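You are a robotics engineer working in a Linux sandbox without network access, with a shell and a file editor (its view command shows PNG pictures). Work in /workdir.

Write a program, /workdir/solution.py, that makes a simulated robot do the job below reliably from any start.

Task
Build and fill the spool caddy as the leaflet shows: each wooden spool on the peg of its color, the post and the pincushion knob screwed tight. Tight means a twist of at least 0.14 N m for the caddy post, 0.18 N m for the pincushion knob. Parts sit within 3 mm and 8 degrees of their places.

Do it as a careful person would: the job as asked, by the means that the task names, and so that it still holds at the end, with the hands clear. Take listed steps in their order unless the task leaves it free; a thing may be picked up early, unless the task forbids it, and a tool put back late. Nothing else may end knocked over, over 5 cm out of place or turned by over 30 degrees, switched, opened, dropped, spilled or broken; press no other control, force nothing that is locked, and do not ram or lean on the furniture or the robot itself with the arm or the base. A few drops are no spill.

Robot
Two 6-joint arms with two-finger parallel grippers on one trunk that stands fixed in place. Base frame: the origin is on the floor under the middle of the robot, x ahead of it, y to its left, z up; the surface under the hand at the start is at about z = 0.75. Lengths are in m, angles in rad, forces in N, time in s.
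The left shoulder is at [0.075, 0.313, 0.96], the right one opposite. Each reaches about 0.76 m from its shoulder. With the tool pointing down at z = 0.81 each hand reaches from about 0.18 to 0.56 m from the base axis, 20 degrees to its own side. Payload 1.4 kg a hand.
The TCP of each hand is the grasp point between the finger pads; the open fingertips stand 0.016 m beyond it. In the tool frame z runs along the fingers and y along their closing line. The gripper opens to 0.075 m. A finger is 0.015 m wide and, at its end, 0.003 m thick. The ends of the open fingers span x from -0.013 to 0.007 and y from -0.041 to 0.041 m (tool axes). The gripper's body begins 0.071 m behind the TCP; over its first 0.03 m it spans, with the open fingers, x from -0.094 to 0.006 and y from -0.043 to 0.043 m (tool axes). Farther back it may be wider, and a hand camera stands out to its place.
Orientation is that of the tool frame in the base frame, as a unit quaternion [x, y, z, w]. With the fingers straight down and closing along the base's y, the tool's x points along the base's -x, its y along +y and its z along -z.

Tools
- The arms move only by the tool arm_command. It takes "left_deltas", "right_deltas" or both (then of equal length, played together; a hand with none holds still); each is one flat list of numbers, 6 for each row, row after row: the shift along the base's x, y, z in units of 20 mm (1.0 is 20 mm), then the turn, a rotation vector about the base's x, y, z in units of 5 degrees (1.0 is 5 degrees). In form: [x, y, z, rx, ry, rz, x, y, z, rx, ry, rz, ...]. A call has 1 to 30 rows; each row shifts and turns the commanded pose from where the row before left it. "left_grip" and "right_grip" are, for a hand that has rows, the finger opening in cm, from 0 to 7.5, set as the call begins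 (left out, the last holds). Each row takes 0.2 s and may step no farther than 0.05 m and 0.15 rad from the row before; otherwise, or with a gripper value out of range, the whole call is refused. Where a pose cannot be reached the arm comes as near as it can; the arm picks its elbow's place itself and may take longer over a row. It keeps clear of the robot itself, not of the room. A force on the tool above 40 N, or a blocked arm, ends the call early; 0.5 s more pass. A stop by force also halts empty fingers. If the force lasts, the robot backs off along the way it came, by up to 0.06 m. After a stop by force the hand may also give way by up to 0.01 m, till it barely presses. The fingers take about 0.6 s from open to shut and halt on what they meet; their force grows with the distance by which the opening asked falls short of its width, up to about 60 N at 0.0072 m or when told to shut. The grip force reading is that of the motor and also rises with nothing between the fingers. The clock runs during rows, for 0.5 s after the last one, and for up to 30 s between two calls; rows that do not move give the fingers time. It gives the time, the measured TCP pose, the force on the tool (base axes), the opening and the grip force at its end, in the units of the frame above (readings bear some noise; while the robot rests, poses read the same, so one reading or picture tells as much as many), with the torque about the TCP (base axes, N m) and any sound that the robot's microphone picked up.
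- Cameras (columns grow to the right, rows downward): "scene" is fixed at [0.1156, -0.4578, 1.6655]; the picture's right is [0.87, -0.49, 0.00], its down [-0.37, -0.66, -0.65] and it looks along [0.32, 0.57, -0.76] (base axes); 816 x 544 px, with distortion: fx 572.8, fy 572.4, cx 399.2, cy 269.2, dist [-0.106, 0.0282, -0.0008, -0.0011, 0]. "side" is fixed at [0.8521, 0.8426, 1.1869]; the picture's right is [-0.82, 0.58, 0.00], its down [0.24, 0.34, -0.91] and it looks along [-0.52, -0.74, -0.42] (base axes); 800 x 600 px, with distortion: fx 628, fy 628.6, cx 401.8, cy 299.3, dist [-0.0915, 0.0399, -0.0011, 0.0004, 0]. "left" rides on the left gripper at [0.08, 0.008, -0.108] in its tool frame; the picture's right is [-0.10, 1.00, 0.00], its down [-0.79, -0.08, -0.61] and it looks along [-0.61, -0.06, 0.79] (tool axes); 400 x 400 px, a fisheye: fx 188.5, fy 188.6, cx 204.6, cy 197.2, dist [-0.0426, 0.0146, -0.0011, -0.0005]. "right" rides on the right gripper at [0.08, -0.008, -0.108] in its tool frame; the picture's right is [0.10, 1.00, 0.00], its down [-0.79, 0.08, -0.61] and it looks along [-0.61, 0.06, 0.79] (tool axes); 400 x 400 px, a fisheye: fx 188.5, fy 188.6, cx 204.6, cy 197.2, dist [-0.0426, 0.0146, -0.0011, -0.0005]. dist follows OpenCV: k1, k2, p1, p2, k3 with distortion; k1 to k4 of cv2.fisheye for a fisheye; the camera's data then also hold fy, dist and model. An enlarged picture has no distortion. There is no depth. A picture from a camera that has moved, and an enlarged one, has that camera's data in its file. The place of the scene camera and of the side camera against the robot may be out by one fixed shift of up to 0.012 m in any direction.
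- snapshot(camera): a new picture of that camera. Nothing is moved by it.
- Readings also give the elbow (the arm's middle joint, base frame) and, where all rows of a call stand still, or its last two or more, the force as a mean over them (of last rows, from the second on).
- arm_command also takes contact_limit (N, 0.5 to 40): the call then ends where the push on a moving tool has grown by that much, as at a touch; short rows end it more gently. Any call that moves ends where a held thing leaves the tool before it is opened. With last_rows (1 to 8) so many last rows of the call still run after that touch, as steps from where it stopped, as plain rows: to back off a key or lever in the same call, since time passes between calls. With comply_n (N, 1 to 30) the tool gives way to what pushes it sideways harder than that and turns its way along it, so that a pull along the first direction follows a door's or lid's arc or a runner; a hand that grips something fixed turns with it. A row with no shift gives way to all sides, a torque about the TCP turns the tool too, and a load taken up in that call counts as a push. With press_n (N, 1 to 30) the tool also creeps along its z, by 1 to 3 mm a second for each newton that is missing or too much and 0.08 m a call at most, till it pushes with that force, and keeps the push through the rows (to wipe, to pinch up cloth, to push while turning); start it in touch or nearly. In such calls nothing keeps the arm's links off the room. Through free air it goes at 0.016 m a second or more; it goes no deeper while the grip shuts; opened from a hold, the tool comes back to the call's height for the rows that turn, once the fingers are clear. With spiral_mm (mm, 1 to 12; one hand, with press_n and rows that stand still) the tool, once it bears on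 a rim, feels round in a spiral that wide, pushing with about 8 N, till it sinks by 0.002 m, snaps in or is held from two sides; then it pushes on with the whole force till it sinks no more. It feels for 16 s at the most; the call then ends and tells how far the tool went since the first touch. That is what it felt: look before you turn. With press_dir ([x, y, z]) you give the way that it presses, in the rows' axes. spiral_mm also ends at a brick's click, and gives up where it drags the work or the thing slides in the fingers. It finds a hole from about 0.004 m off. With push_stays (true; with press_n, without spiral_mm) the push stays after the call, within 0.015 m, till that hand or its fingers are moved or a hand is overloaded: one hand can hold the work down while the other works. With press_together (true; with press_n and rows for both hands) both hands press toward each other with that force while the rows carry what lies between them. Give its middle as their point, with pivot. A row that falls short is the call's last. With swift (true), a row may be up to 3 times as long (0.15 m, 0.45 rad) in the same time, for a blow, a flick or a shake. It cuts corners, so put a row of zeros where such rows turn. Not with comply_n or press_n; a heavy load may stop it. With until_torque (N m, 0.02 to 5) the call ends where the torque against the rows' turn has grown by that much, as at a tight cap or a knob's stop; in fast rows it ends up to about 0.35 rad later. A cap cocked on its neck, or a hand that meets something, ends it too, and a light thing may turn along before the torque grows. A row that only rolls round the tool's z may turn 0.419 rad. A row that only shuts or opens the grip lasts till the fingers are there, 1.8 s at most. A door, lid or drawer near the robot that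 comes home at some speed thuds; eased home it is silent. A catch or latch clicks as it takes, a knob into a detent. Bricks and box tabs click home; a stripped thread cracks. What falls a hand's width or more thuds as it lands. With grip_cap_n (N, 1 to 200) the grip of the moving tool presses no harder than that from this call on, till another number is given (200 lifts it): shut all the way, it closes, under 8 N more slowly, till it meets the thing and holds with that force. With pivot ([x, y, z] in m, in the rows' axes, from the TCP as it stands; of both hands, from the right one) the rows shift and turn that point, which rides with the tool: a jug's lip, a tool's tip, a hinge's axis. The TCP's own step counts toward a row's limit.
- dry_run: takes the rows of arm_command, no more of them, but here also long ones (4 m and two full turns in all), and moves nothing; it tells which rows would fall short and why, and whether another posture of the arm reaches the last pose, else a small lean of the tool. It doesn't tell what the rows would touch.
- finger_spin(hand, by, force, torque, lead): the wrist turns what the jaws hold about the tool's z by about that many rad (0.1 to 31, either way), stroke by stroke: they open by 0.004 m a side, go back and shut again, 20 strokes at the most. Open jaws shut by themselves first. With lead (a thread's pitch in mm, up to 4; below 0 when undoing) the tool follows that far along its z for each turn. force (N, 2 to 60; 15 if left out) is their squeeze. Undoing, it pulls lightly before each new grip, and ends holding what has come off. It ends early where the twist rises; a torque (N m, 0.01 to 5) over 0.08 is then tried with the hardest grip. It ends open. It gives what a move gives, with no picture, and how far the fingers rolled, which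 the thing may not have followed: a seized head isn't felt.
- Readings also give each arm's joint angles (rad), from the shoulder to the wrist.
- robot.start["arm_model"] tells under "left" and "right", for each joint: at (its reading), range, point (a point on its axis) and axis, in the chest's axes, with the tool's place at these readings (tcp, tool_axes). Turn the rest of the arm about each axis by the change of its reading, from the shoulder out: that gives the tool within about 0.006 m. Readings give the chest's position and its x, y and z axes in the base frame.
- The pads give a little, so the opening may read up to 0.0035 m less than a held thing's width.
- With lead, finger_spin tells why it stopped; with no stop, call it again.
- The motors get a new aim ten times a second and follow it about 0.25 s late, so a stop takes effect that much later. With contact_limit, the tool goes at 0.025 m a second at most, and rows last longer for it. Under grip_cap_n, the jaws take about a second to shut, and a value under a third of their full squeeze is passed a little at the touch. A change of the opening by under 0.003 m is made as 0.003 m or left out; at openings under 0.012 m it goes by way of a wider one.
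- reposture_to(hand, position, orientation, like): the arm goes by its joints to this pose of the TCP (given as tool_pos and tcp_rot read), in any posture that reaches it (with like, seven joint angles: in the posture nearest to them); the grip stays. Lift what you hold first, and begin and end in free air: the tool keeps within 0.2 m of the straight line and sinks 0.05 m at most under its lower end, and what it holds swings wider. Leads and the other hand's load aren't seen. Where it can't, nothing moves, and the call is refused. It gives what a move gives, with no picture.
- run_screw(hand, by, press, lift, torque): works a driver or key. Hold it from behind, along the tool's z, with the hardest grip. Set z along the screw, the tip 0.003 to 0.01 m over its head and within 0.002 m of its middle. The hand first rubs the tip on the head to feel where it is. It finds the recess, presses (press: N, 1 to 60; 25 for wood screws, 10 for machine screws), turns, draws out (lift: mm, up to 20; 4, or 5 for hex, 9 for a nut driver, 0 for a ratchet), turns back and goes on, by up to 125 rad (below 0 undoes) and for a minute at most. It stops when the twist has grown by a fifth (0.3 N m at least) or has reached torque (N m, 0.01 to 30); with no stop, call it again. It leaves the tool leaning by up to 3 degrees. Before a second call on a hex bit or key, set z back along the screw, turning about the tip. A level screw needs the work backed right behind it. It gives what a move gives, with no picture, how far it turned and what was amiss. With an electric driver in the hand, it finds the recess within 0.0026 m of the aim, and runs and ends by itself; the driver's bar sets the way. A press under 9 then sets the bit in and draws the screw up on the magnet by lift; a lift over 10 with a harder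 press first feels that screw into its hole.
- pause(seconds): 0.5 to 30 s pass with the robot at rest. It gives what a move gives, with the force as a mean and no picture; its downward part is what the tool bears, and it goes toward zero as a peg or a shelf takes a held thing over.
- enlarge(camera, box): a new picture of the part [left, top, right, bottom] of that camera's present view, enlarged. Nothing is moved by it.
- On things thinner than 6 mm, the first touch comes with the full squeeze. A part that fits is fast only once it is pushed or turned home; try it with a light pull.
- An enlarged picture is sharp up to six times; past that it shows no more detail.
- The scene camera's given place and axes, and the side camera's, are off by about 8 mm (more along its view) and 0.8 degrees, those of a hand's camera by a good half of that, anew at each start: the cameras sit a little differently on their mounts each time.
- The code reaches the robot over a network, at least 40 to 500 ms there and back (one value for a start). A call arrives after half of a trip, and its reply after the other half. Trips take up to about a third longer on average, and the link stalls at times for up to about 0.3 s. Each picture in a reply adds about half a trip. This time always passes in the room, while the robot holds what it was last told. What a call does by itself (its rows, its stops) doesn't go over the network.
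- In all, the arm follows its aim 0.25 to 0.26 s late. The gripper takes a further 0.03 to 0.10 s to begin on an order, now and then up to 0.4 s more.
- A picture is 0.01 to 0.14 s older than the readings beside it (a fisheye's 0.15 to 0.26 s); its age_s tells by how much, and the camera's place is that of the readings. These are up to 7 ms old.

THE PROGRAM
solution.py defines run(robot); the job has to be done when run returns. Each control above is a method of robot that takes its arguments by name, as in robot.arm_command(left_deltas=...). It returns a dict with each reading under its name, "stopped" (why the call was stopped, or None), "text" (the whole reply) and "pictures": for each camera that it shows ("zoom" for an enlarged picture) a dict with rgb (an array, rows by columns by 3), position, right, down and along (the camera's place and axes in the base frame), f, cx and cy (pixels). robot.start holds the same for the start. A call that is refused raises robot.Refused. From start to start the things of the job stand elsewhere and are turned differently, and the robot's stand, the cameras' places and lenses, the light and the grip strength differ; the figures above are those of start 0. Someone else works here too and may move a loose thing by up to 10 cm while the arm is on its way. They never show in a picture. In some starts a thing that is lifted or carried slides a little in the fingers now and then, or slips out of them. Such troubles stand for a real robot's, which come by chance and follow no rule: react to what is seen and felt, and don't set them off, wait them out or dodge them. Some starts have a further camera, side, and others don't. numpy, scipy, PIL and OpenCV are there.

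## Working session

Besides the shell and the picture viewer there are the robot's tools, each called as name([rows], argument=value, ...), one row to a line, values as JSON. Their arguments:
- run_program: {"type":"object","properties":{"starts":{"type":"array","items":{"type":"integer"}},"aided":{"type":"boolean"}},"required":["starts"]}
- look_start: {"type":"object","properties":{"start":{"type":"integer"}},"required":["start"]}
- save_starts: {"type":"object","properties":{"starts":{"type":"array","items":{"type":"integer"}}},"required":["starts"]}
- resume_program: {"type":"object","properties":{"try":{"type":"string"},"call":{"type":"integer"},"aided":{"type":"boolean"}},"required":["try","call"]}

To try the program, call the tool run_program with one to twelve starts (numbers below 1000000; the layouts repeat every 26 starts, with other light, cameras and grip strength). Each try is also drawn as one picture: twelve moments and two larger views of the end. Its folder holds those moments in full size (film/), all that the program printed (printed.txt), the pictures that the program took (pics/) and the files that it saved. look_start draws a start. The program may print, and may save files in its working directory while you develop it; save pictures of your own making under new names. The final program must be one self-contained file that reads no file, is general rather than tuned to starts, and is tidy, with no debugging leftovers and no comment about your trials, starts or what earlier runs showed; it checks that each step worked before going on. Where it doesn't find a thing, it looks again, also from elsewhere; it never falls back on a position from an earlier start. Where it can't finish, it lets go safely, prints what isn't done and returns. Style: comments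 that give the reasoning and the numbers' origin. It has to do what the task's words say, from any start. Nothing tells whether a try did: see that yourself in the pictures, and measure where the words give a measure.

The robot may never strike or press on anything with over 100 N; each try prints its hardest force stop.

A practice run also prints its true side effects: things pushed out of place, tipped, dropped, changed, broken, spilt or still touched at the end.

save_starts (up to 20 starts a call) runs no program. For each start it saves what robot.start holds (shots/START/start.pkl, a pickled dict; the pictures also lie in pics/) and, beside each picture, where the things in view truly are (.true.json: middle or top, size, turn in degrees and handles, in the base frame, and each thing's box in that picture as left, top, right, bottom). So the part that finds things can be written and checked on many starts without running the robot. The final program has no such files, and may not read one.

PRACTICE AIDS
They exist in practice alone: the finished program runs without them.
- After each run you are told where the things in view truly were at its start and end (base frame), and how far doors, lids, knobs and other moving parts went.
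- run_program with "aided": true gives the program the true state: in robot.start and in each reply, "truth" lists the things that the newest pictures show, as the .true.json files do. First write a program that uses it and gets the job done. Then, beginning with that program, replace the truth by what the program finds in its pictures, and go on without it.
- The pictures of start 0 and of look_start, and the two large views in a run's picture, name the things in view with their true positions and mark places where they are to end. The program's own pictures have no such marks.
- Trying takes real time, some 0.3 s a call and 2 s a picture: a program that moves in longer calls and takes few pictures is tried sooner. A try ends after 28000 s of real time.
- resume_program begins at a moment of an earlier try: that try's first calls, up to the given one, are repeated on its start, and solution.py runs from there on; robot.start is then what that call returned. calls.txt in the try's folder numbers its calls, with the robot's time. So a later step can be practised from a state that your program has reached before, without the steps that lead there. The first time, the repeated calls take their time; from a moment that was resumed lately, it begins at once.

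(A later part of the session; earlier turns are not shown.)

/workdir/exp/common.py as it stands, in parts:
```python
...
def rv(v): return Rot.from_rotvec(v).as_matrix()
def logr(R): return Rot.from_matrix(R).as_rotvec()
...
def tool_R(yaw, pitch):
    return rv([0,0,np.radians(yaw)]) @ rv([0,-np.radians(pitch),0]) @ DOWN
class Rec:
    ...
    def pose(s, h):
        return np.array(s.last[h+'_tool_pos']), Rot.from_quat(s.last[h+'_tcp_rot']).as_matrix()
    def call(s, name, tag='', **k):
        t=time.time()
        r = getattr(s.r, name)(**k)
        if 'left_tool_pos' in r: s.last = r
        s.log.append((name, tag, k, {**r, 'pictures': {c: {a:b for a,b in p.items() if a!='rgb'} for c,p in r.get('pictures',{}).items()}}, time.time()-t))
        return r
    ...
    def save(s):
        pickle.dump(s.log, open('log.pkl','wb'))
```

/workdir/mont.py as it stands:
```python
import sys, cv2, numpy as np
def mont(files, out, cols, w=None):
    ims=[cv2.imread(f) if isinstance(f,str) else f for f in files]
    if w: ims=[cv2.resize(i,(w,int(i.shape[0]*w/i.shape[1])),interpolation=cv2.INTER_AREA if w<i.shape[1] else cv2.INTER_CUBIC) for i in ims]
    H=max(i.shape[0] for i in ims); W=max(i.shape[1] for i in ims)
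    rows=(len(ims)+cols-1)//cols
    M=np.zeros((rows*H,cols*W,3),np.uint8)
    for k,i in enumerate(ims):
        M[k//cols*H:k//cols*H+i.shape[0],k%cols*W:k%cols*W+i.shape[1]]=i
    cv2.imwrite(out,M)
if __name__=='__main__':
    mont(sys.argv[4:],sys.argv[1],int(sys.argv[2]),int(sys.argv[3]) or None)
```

View /workdir/v/a.png

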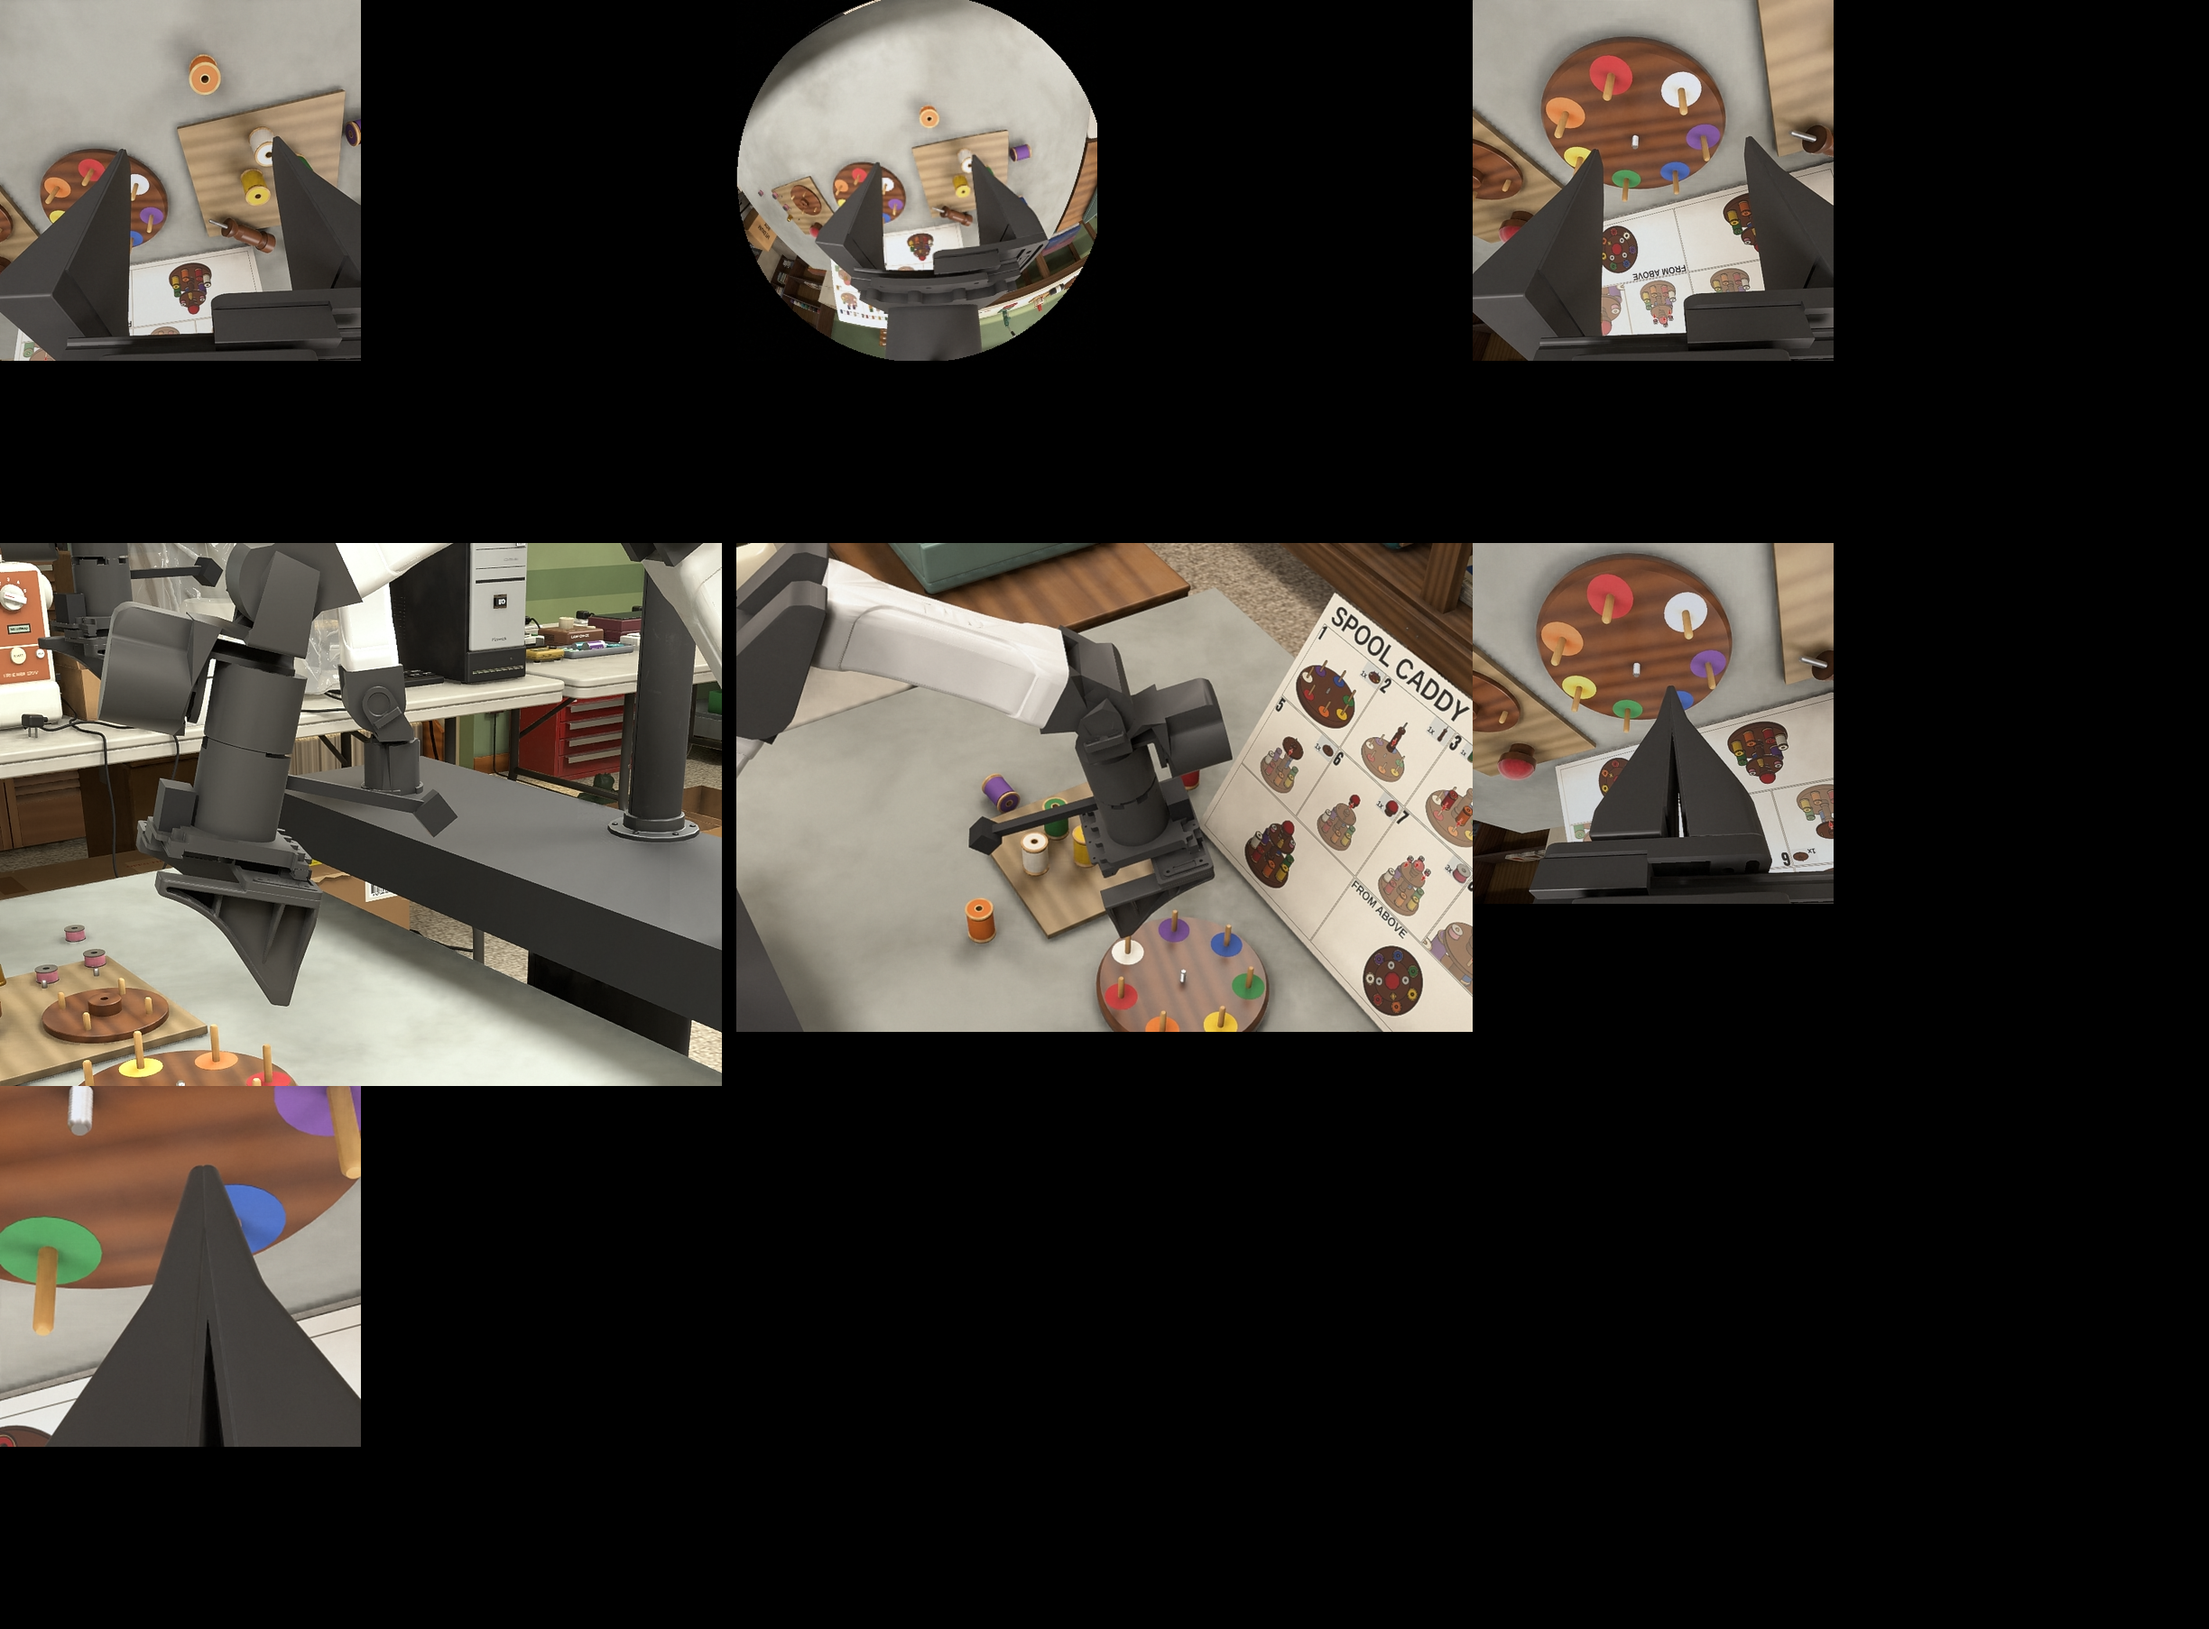

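```bash
cd /workdir; cat > exp/kin.py <<'EOF'
JIDX = [0, 1, 3, 4, 5, 6]
def skew(a): return np.array([[0,-a[2],a[1]],[a[2],0,-a[0]],[-a[1],a[0],0]])
class Kin:
    def __init__(s, start, h):
        m = start['arm_model'][h]
        C = np.array(start['chest axes']).T; c = np.array(start['chest position'])
        s.q0 = np.array(m['at'])[JIDX]
        s.lim = np.array(m['range'])[JIDX]
        s.pt = np.array(m['point'])[JIDX] + [0,0,0.96]
        ax = np.array(m['axis'])[JIDX]; s.ax = ax/np.linalg.norm(ax,axis=1)[:,None]
        s.p0 = np.array(m['tcp']) + [0,0,0.96]
        s.R0 = Rot.from_matrix(np.array(m['tool_axes']).T).as_matrix()
        s.K = [skew(a) for a in s.ax]; s.K2=[k@k for k in s.K]
    def fk(s, q, jac=False):
        R = np.eye(3); t = np.zeros(3); P=[]; A=[]
        for i in range(6):
            P.append(R@s.pt[i]+t); A.append(R@s.ax[i])
            d = q[i]-s.q0[i]
            Ri = np.eye(3)+np.sin(d)*s.K[i]+(1-np.cos(d))*s.K2[i]
            t = t + R@(s.pt[i]-Ri@s.pt[i]); R = R@Ri
        p = R@s.p0+t; R = R@s.R0
        if not jac: return p, R
        P=np.array(P); A=np.array(A)
        return p, R, np.vstack([np.cross(A, p-P).T, A.T]), P, A
    def ik(s, p, R, q):
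        q = np.array(q,float)
        for it in range(60):
            p1,R1,J,_,_ = s.fk(q, True)
            e = np.r_[p-p1, logr(R@R1.T)]
            if np.linalg.norm(e)<1e-6: break
            dq = np.linalg.solve(J.T@J+1e-5*np.eye(6), J.T@e)
            q = np.clip(q+dq*min(1,0.3/np.abs(dq).max()), s.lim[:,0], s.lim[:,1])
        return q, np.linalg.norm(e)<1e-4
EOF
cat > t1.py <<'EOF'
exec(open('exp/common.py').read()); exec(open('exp/kin.py').read())
st = pickle.load(open('shots/0/start.pkl','rb'))
log = pickle.load(open('runs/004_start0/log.pkl','rb'))
k = Kin(st,'left')
pc = np.array(st['left_tool_pos']); Rc = Rot.from_quat(st['left_tcp_rot']).as_matrix()
for name,tag,kw,r,dt in log:
    if name!='arm_command': continue
    for row in np.reshape(kw['left_deltas'],(-1,6)):
        pc = pc+row[:3]*0.02; Rc = rv(np.radians(row[3:]*5))@Rc
    q = np.array(r['left_joint angles'])[JIDX]
    p,R,J,_,_ = k.fk(q,True)
    qc,ok = k.ik(pc,Rc,q)
    tau = J.T@np.r_[r['left_force'],r['left_moment']]
    print(tag, 'fk', np.round((p-r['left_tool_pos'])*1000,1), 'q', q, 'qc-q', np.round((qc-q)*1000), 'tau', np.round(tau,2))
for h in ('left','right'):
    k=Kin(st,h); p,R,J,P,A=k.fk(np.array([0,0,np.pi/2,0,np.pi/2,0]),True); print(P,A,p,R,sep='\n')
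EOF
python3 t1.py
```

```text
a fk [-0.2  0.2  0.3] q [ 0.152  0.361  1.583  1.189  1.559 -0.035] qc-q [  6.  19. -14.   3.  12.  18.] tau [-0.22  0.78  2.68  1.9   0.09 -0.11]
zero fk [0.2 0.2 0. ] q [ 0.152  0.363  1.581  1.189  1.56  -0.026] qc-q [  6.  17. -12.   3.  11.   9.] tau [-0.25  0.84  2.7   1.87  0.1  -0.12]
zero fk [-0.  -0.4  0. ] q [ 0.154  0.363  1.581  1.189  1.56  -0.026] qc-q [  4.  17. -12.   3.  11.   9.] tau [-0.34  0.67  2.52  1.85  0.13 -0.12]
zero fk [-0.1 -0.3  0. ] q [ 0.154  0.363  1.581  1.189  1.56  -0.026] qc-q [  4.  17. -12.   3.  11.   9.] tau [-0.12  0.95  2.96  2.03 -0.   -0.09]
y0.001 fk [-0.   0.2 -0.1] q [ 0.152  0.363  1.581  1.189  1.56  -0.026] qc-q [  3.  17. -11.   3.  11.   6.] tau [-0.52  0.7   2.21  1.51  0.23 -0.12]
y0.001 fk [-0.3 -0.2 -0.2] q [ 0.152  0.363  1.581  1.189  1.56  -0.026] qc-q [  0.  16. -10.   2.  11.   3.] tau [-0.16  0.29  1.96  1.61  0.04 -0.03]
y0.001 fk [-0.2  0.3 -0.2] q [ 0.15   0.363  1.581  1.189  1.56  -0.028] qc-q [-1. 16. -9.  2. 11.  3.] tau [ 0.09  0.33  1.52  1.15 -0.08 -0.02]
y0.001 fk [-0.3  0.5  0. ] q [ 0.148  0.363  1.581  1.189  1.562 -0.028] qc-q [-1. 15. -9.  2.  9.  0.] tau [ 0.01  0.02  0.96  0.89 -0.09  0.02]
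y0.001 fk [-0.3  0.4  0. ] q [ 0.147  0.363  1.581  1.189  1.562 -0.028] qc-q [-3. 15. -8.  2.  9. -3.] tau [ 0.05  0.27  1.28  0.98 -0.1   0.08]
y0.001 fk [-0.2 -0.   0. ] q [ 0.147  0.363  1.58   1.189  1.562 -0.028] qc-q [-6. 14. -6.  2.  9. -5.] tau [ 0.47  0.19  1.2   0.98 -0.32  0.14]
y-0.001 fk [-0.2  0.3  0. ] q [ 0.147  0.363  1.58   1.189  1.562 -0.028] qc-q [-3. 15. -7.  2.  9. -3.] tau [ 0.39  0.33  1.44  1.14 -0.31  0.09]
y-0.001 fk [-0.2  0.1  0. ] q [ 0.148  0.363  1.58   1.189  1.562 -0.028] qc-q [-1. 15. -8.  2.  9.  0.] tau [ 0.23  0.34  1.17  0.79 -0.2   0.05]
y-0.001 fk [-0.1  0.4  0.2] q [ 0.15   0.363  1.58   1.189  1.562 -0.028] qc-q [-1. 16. -8.  2.  9.  3.] tau [-0.29  0.5   1.69  1.21  0.08 -0.04]
y-0.001 fk [-0.1  0.6  0.2] q [ 0.15   0.363  1.58   1.189  1.562 -0.028] qc-q [ 2. 16. -9.  2.  9.  5.] tau [-0.09  0.56  1.86  1.32 -0.02 -0.03]
y-0.001 fk [-0.3  0.2 -0.1] q [ 0.152  0.363  1.58   1.189  1.562 -0.026] qc-q [  3.  17. -10.   3.   9.   6.] tau [-0.24  0.63  1.81  1.2   0.05 -0.08]
y-0.001 fk [-0.3  0.5 -0.1] q [ 0.152  0.363  1.58   1.189  1.562 -0.026] qc-q [  6.  17. -11.   3.   9.   9.] tau [-0.07  0.5   1.72  1.22  0.03 -0.1 ]
z0.002 fk [-0.3 -0.1 -0.2] q [ 0.154  0.363  1.58   1.189  1.562 -0.026] qc-q [  4.  16. -17.  11.   9.   9.] tau [-0.14  0.57  1.77  1.19  0.04 -0.09]
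z0.002 fk [-0.4  0.3  0.1] q [ 0.154  0.363  1.574  1.196  1.562 -0.026] qc-q [  4.  15. -18.  11.   9.   9.] tau [-0.31  1.08  2.69  1.62  0.1  -0.09]
z0.002 fk [ 0.1 -0.2  0.1] q [ 0.154  0.363  1.567  1.203  1.562 -0.026] qc-q [  4.  14. -18.  12.   9.   9.] tau [-0.26  0.97  2.58  1.63  0.1  -0.11]
z0.002 fk [0.2 0.  0.2] q [ 0.154  0.363  1.562  1.208  1.562 -0.026] qc-q [  4.  14. -19.  14.   9.   9.] tau [-0.51  0.83  2.32  1.52  0.21 -0.12]
z0.002 fk [0.4 0.2 0.2] q [ 0.154  0.363  1.555  1.215  1.562 -0.026] qc-q [  4.  13. -19.  15.   9.   9.] tau [-0.3   1.07  2.46  1.42  0.08 -0.08]
z-0.002 fk [0.4 0.2 0.2] q [ 0.154  0.363  1.555  1.216  1.562 -0.026] qc-q [  4.  14. -12.   6.   9.   9.] tau [-0.32  0.45  1.68  1.23  0.14 -0.11]
z-0.002 fk [0.3 0.3 0.3] q [ 0.154  0.363  1.555  1.215  1.562 -0.026] qc-q [ 4. 14. -6. -0.  9.  9.] tau [-0.21  0.36  1.23  0.87  0.09 -0.12]
z-0.002 fk [-0.   0.4  0.3] q [ 0.154  0.363  1.555  1.215  1.562 -0.026] qc-q [ 4. 15.  1. -8.  9.  9.] tau [-0.32  0.05  0.53  0.51  0.16 -0.12]
z-0.002 fk [ 0.1  0.  -0.2] q [ 0.154  0.365  1.555  1.211  1.562 -0.026] qc-q [  4.  14.   8. -11.   9.   9.] tau [-0.04 -0.47 -0.08  0.34 -0.01 -0.09]
z-0.002 fk [-0.2  0.2  0. ] q [ 0.154  0.365  1.557  1.203  1.562 -0.026] qc-q [  4.  15.  12. -11.   9.   9.] tau [-0.2  -0.94 -0.78  0.04  0.07 -0.09]
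b fk [ 0.2  0.4 -0.1] q [0.38  0.567 1.475 0.78  1.567 0.026] qc-q [  6.  23. -20. -32.  16.   9.] tau [-0.34  1.35  3.08  2.24  0.1  -0.11]
shut fk [0.2 0.3 0. ] q [0.382 0.572 1.464 0.766 1.573 0.028] qc-q [  4.  18.  -9. -18.  10.   7.] tau [-0.47  1.37  3.26  2.38  0.14 -0.1 ]
[[0.06   0.3    0.9191]
 [0.08   0.2999 0.96  ]
 [0.08   0.3    1.224 ]
 [0.325  0.3    1.2841]
 [0.3991 0.3    1.3235]
 [0.4343 0.3    1.284 ]]
[[ 0.      0.     -1.    ]
 [-0.0001  1.      0.    ]
 [-0.0001  1.     -0.    ]
 [-0.0001  1.     -0.    ]
 [-0.     -0.      1.    ]
 [-1.     -0.0001 -0.    ]]
[0.5653 0.3001 1.2401]
[[ 0.     -0.0001  1.    ]
 [-0.0001  1.      0.0001]
 [-1.     -0.0001  0.    ]]
[[ 0.06   -0.3     0.9191]
 [ 0.08   -0.3     0.96  ]
 [ 0.08   -0.3     1.224 ]
 [ 0.325  -0.3     1.2839]
 [ 0.3989 -0.3001  1.3234]
 [ 0.4342 -0.3     1.284 ]]
[[ 0.      0.      1.    ]
 [ 0.0001  1.      0.    ]
 [ 0.0001  1.     -0.    ]
 [ 0.0001  1.     -0.    ]
 [-0.      0.     -1.    ]
 [ 1.     -0.     -0.0001]]
[ 0.5652 -0.3     1.24  ]
[[-0.0001  0.      1.    ]
 [-0.      1.     -0.    ]
 [-1.     -0.     -0.0001]]
```

```bash
cd /workdir; cat > exp/arm.py <<'EOF'
CAM_T = {'left': np.array([0.08,0.008,-0.108]), 'right': np.array([0.08,-0.008,-0.108])}
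def cam_in_tool(start, h):
    p = np.array(start[h+'_tool_pos']); R = Rot.from_quat(start[h+'_tcp_rot']).as_matrix(); c = start['pictures'][h]
    return R.T@(c['position']-p), R.T@np.array([c['right'],c['down'],c['along']]).T
def proj_raw(c, Pc):
    Pc=np.atleast_2d(Pc)
    if c['model']=='fisheye':
        r=np.hypot(Pc[:,0],Pc[:,1]); th=np.arctan2(r,Pc[:,2]); k=c['dist']
        d=th*(1+k[0]*th**2+k[1]*th**4+k[2]*th**6+k[3]*th**8)/np.maximum(r,1e-9)
        return np.c_[c['f']*Pc[:,0]*d+c['cx'], c['fy']*Pc[:,1]*d+c['cy']]
    x=Pc[:,0]/Pc[:,2]; y=Pc[:,1]/Pc[:,2]; r2=x*x+y*y; k=c['dist']; d=1+k[0]*r2+k[1]*r2*r2
    return np.c_[c['f']*x*d+c['cx'], c['fy']*y*d+c['cy']]
class Bot(Rec):
    def __init__(s, robot):
        Rec.__init__(s, robot)
        s.kin = {h: Kin(robot.start,h) for h in ('left','right')}
        s.qc = {h: s.kin[h].ik(*s.cmd[h], s.q(h))[0] for h in s.kin}
        s.cam = {h: cam_in_tool(robot.start,h) for h in s.kin}
    def q(s,h): return np.array(s.last[h+'_joint angles'])[JIDX]
    def rows(s,h,qs,tag='',**k):
        p0,R0 = s.cmd[h]; rows=[]
        for q in qs:
            p,R = s.kin[h].fk(q); rows += list((p-p0)/0.02)+list(np.degrees(logr(R@R0.T))/5); p0,R0=p,R
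        r = s.call('arm_command', tag, **{h+'_deltas': [float(x) for x in rows]}, **k)
        s.cmd[h]=(p0,R0); s.qc[h]=np.array(qs[-1]); s.log[-1][3]['qc']=np.array(qs)
        return r
    def goq(s,h,q,tag='',extra=3,**k):
        q0=s.qc[h]; n=int(np.ceil(np.abs(q-q0).max()/0.06))+1
        qs=[q0+(q-q0)*(i+1)/n for i in range(n)]+[q]*extra
        for i in range(0,len(qs),30): r=s.rows(h,qs[i:i+30],tag,**k)
        return r
    def look(s,name,centre,rad,tag=''):
        c=s.r.start['pictures'][name]
        if name in s.kin:
            p,R=s.pose(name); t=p+R@s.cam[name][0]; Rc=R@s.cam[name][1]
        else: t=c['position']; Rc=np.array([c['right'],c['down'],c['along']]).T
        Pc=(np.array(centre)-t)@Rc
        uv=proj_raw(c,Pc)[0]; m=c['f']*np.arctan(rad/np.linalg.norm(Pc))
        H,W=c['rgb'].shape[:2]
        box=[int(np.clip(uv[0]-m,0,W-20)),int(np.clip(uv[1]-m,0,H-20)),int(np.clip(uv[0]+m,20,W)),int(np.clip(uv[1]+m,20,H))]
        r=s.call('enlarge',tag,camera=name,box=box)
        s.log[-1][3]['pictures']['zoom']['rgb']=r['pictures']['zoom']['rgb']; s.log[-1][3]['last']={k:v for k,v in s.last.items() if k not in('pictures','truth','arm_model')}
        return r
EOF
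cat > exp/e2.py <<'EOF'
def run(robot):
    c = Bot(robot); rng=np.random.default_rng(1)
    T={t['name']:t for t in robot.start['truth']}
    B=np.array(T['caddy base']['centre'])
    c.look('scene',B,0.1,'base'); c.look('side',B,0.1,'base')
    for h in ('left','right'):
        k=c.kin[h]; home=c.qc[h].copy(); n=0
        while n<36:
            p=np.array([rng.uniform(0.3,0.56),B[1]+rng.uniform(-0.15,0.15),rng.uniform(0.88,0.99)])
            az=np.degrees(np.arctan2(p[1]-k.pt[0,1],p[0]-k.pt[0,0]))
            R=tool_R(az+rng.uniform(-105,105),rng.uniform(-35,50))
            q,ok=k.ik(p,R,[np.radians(az)*k.ax[0,2],0.5,1.5,1.0,1.57,0])
            if not ok or (q<k.lim[:,0]+0.1).any() or (q>k.lim[:,1]-0.1).any() or q[2]<0.6: continue
            t=p+R@c.cam[h][0]; Pc=(B-t)@(R@c.cam[h][1])
            if Pc[2]/np.linalg.norm(Pc)<0.85 or Pc[1]/Pc[2]>0.1 or t[2]<0.9: continue
            body=p+R@[-0.094,0,-0.08]
            if body[0]>0.62 or body[2]<0.9: continue
            if min(k.fk(c.qc[h]+(q-c.qc[h])*a)[0][2] for a in np.linspace(0,1,9))<0.86: continue
            r=c.goq(h,q,'pose',extra=5,**{h+'_grip':0.0})
            if r['stopped']: print(h,n,r['stopped']); c.save(); return
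            c.look(h,B,0.125,'cal'); n+=1
        c.goq(h,home,'home')
    c.save()
EOF
cat exp/common.py exp/kin.py exp/arm.py exp/e2.py > solution.py
```

```text
(no output)
```

run_program(starts=[0,4,6], aided=true)

```text
start 0: the program ran to its end; ended at 450 s after 174 calls; force stops 0; side effects: none; picture: runs/005_start0/film.png
truly, at the start (base frame, m): caddy base middle [0.523, 0.092, 0.775], turned -101.0 degrees; green wooden spool middle [0.516, 0.353, 0.779], turned -168.0 degrees; white wooden spool middle [0.47, 0.315, 0.779], turned 180.0 degrees; red wooden spool middle [0.697, 0.357, 0.77], turned 95.0 degrees; purple wooden spool middle [0.486, 0.437, 0.764], turned 4.0 degrees; yellow wooden spool middle [0.525, 0.298, 0.779], turned -5.0 degrees; blue wooden spool middle [0.638, 0.457, 0.77], turned -156.0 degrees; orange wooden spool middle [0.379, 0.264, 0.77], turned -92.0 degrees; upper caddy tier middle [0.498, -0.105, 0.769], turned -90.0 degrees; pink-wound steel bobbin middle [0.454, -0.234, 0.765], turned -163.0 degrees; pink-wound steel bobbin middle [0.506, -0.221, 0.765], turned -90.0 degrees; pink-wound steel bobbin middle [0.433, -0.338, 0.756], turned 144.0 degrees; brass thimble middle [0.548, -0.241, 0.77], turned 180.0 degrees; caddy post middle [0.612, 0.27, 0.772], turned -32.0 degrees; pincushion knob middle [0.601, -0.133, 0.781], turned 55.0 degrees; spool board middle [0.53, 0.315, 0.754], turned -90.0 degrees
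truly, at the end (base frame, m): caddy base middle [0.523, 0.092, 0.775], turned -101.0 degrees; green wooden spool middle [0.516, 0.353, 0.779], turned -168.0 degrees; white wooden spool middle [0.47, 0.315, 0.779], turned 180.0 degrees; red wooden spool middle [0.697, 0.357, 0.77], turned 95.0 degrees; purple wooden spool middle [0.486, 0.437, 0.764], turned 4.0 degrees; yellow wooden spool middle [0.525, 0.298, 0.779], turned -5.0 degrees; blue wooden spool middle [0.638, 0.457, 0.77], turned -156.0 degrees; orange wooden spool middle [0.379, 0.264, 0.77], turned -92.0 degrees; upper caddy tier middle [0.498, -0.105, 0.769], turned -90.0 degrees; pink-wound steel bobbin middle [0.454, -0.234, 0.765], turned -163.0 degrees; pink-wound steel bobbin middle [0.506, -0.221, 0.765], turned -90.0 degrees; pink-wound steel bobbin middle [0.433, -0.338, 0.756], turned 144.0 degrees; brass thimble middle [0.548, -0.241, 0.77], turned 180.0 degrees; caddy post middle [0.612, 0.27, 0.772], turned -32.0 degrees; pincushion knob middle [0.601, -0.133, 0.781], turned 55.0 degrees; spool board middle [0.53, 0.315, 0.754], turned -90.0 degrees

start 4: the program ran to its end; ended at 435 s after 169 calls; force stops 0; side effects: none; picture: runs/005_start4/film.png
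truly, at the start (base frame, m): caddy base middle [0.521, 0.018, 0.775], turned -92.0 degrees; green wooden spool middle [0.46, 0.307, 0.779], turned -169.0 degrees; white wooden spool middle [0.472, 0.248, 0.779], turned -169.0 degrees; red wooden spool middle [0.609, 0.278, 0.779], turned 176.0 degrees; purple wooden spool middle [0.519, 0.318, 0.779], turned -169.0 degrees; yellow wooden spool middle [0.531, 0.26, 0.779], turned -169.0 degrees; blue wooden spool middle [0.681, 0.319, 0.77], turned 92.0 degrees; orange wooden spool middle [0.525, 0.471, 0.77], turned 166.0 degrees; upper caddy tier middle [0.498, -0.155, 0.769], turned -90.0 degrees; pink-wound steel bobbin middle [0.442, -0.285, 0.765], turned -82.0 degrees; pink-wound steel bobbin middle [0.51, -0.297, 0.765], turned 20.0 degrees; pink-wound steel bobbin middle [0.3, -0.035, 0.756], turned -26.0 degrees; brass thimble middle [0.588, -0.299, 0.77], turned 146.0 degrees; caddy post middle [0.331, 0.377, 0.764], turned 156.0 degrees; pincushion knob middle [0.768, -0.232, 0.772], turned 23.0 degrees; spool board middle [0.531, 0.26, 0.754], turned -79.0 degrees
truly, at the end (base frame, m): caddy base middle [0.521, 0.018, 0.775], turned -92.0 degrees; green wooden spool middle [0.46, 0.307, 0.779], turned -169.0 degrees; white wooden spool middle [0.472, 0.248, 0.779], turned -169.0 degrees; red wooden spool middle [0.609, 0.278, 0.779], turned 176.0 degrees; purple wooden spool middle [0.519, 0.318, 0.779], turned -169.0 degrees; yellow wooden spool middle [0.531, 0.26, 0.779], turned -169.0 degrees; blue wooden spool middle [0.681, 0.319, 0.77], turned 92.0 degrees; orange wooden spool middle [0.525, 0.471, 0.77], turned 166.0 degrees; upper caddy tier middle [0.498, -0.155, 0.769], turned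 -90.0 degrees; pink-wound steel bobbin middle [0.442, -0.285, 0.765], turned -82.0 degrees; pink-wound steel bobbin middle [0.51, -0.297, 0.765], turned 20.0 degrees; pink-wound steel bobbin middle [0.3, -0.035, 0.756], turned -26.0 degrees; brass thimble middle [0.588, -0.299, 0.77], turned 146.0 degrees; caddy post middle [0.331, 0.377, 0.764], turned 156.0 degrees; pincushion knob middle [0.768, -0.232, 0.772], turned 23.0 degrees; spool board middle [0.531, 0.26, 0.754], turned -79.0 degrees

start 6: the program ran to its end; ended at 464 s after 174 calls; force stops 0; side effects: none; picture: runs/005_start6/film.png
truly, at the start (base frame, m): caddy base middle [0.525, 0.09, 0.775], turned -90.0 degrees; green wooden spool middle [0.473, 0.383, 0.779], turned -179.0 degrees; white wooden spool middle [0.474, 0.323, 0.779], turned -179.0 degrees; red wooden spool middle [0.533, 0.249, 0.779], turned -66.0 degrees; purple wooden spool middle [0.496, 0.459, 0.764], turned -7.0 degrees; yellow wooden spool middle [0.534, 0.324, 0.779], turned -179.0 degrees; blue wooden spool middle [0.704, 0.341, 0.77], turned 0.0 degrees; orange wooden spool middle [0.398, 0.429, 0.77], turned -61.0 degrees; upper caddy tier middle [0.498, -0.105, 0.769], turned -90.0 degrees; pink-wound steel bobbin middle [0.476, -0.188, 0.765], turned -88.0 degrees; pink-wound steel bobbin middle [0.515, -0.205, 0.765], turned 180.0 degrees; pink-wound steel bobbin middle [0.511, -0.343, 0.756], turned -90.0 degrees; brass thimble middle [0.637, -0.003, 0.761], turned 5.0 degrees; caddy post middle [0.412, 0.217, 0.764], turned -111.0 degrees; pincushion knob middle [0.761, -0.218, 0.772], turned -69.0 degrees; spool board middle [0.534, 0.324, 0.754], turned -89.0 degrees
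truly, at the end (base frame, m): caddy base middle [0.525, 0.09, 0.775], turned -90.0 degrees; green wooden spool middle [0.473, 0.383, 0.779], turned -179.0 degrees; white wooden spool middle [0.474, 0.323, 0.779], turned -179.0 degrees; red wooden spool middle [0.533, 0.249, 0.779], turned -66.0 degrees; purple wooden spool middle [0.496, 0.459, 0.764], turned -7.0 degrees; yellow wooden spool middle [0.534, 0.324, 0.779], turned -179.0 degrees; blue wooden spool middle [0.704, 0.341, 0.77], turned 0.0 degrees; orange wooden spool middle [0.398, 0.429, 0.77], turned -61.0 degrees; upper caddy tier middle [0.498, -0.105, 0.769], turned -90.0 degrees; pink-wound steel bobbin middle [0.476, -0.188, 0.765], turned -88.0 degrees; pink-wound steel bobbin middle [0.515, -0.205, 0.765], turned 180.0 degrees; pink-wound steel bobbin middle [0.511, -0.343, 0.756], turned -90.0 degrees; brass thimble middle [0.637, -0.003, 0.761], turned 5.0 degrees; caddy post middle [0.412, 0.217, 0.764], turned -111.0 degrees; pincushion knob middle [0.761, -0.218, 0.772], turned -69.0 degrees; spool board middle [0.534, 0.324, 0.754], turned -89.0 degrees
```

```bash
cd /workdir; ls runs; cd runs/005*/pics; python3 /workdir/mont.py /workdir/v/a.png 6 260 $(ls *_zoom.png | head -20 | tail -18)
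```

```text
001_start0
004_start0
005_start0
005_start4
005_start6bash: cd: too many arguments
ls: cannot access '*_zoom.png': No such file or directory
Traceback (most recent call last):
  File "/workdir/mont.py", line 12, in <module>
    mont(sys.argv[4:],sys.argv[1],int(sys.argv[2]),int(sys.argv[3]) or None)
    ~~~~^^^^^^^^^^^^^^^^^^^^^^^^^^^^^^^^^^^^^^^^^^^^^^^^^^^^^^^^^^^^^^^^^^^^
  File "/workdir/mont.py", line 5, in mont
    H=max(i.shape[0] for i in ims); W=max(i.shape[1] for i in ims)
ValueError: max() iterable argument is empty
```

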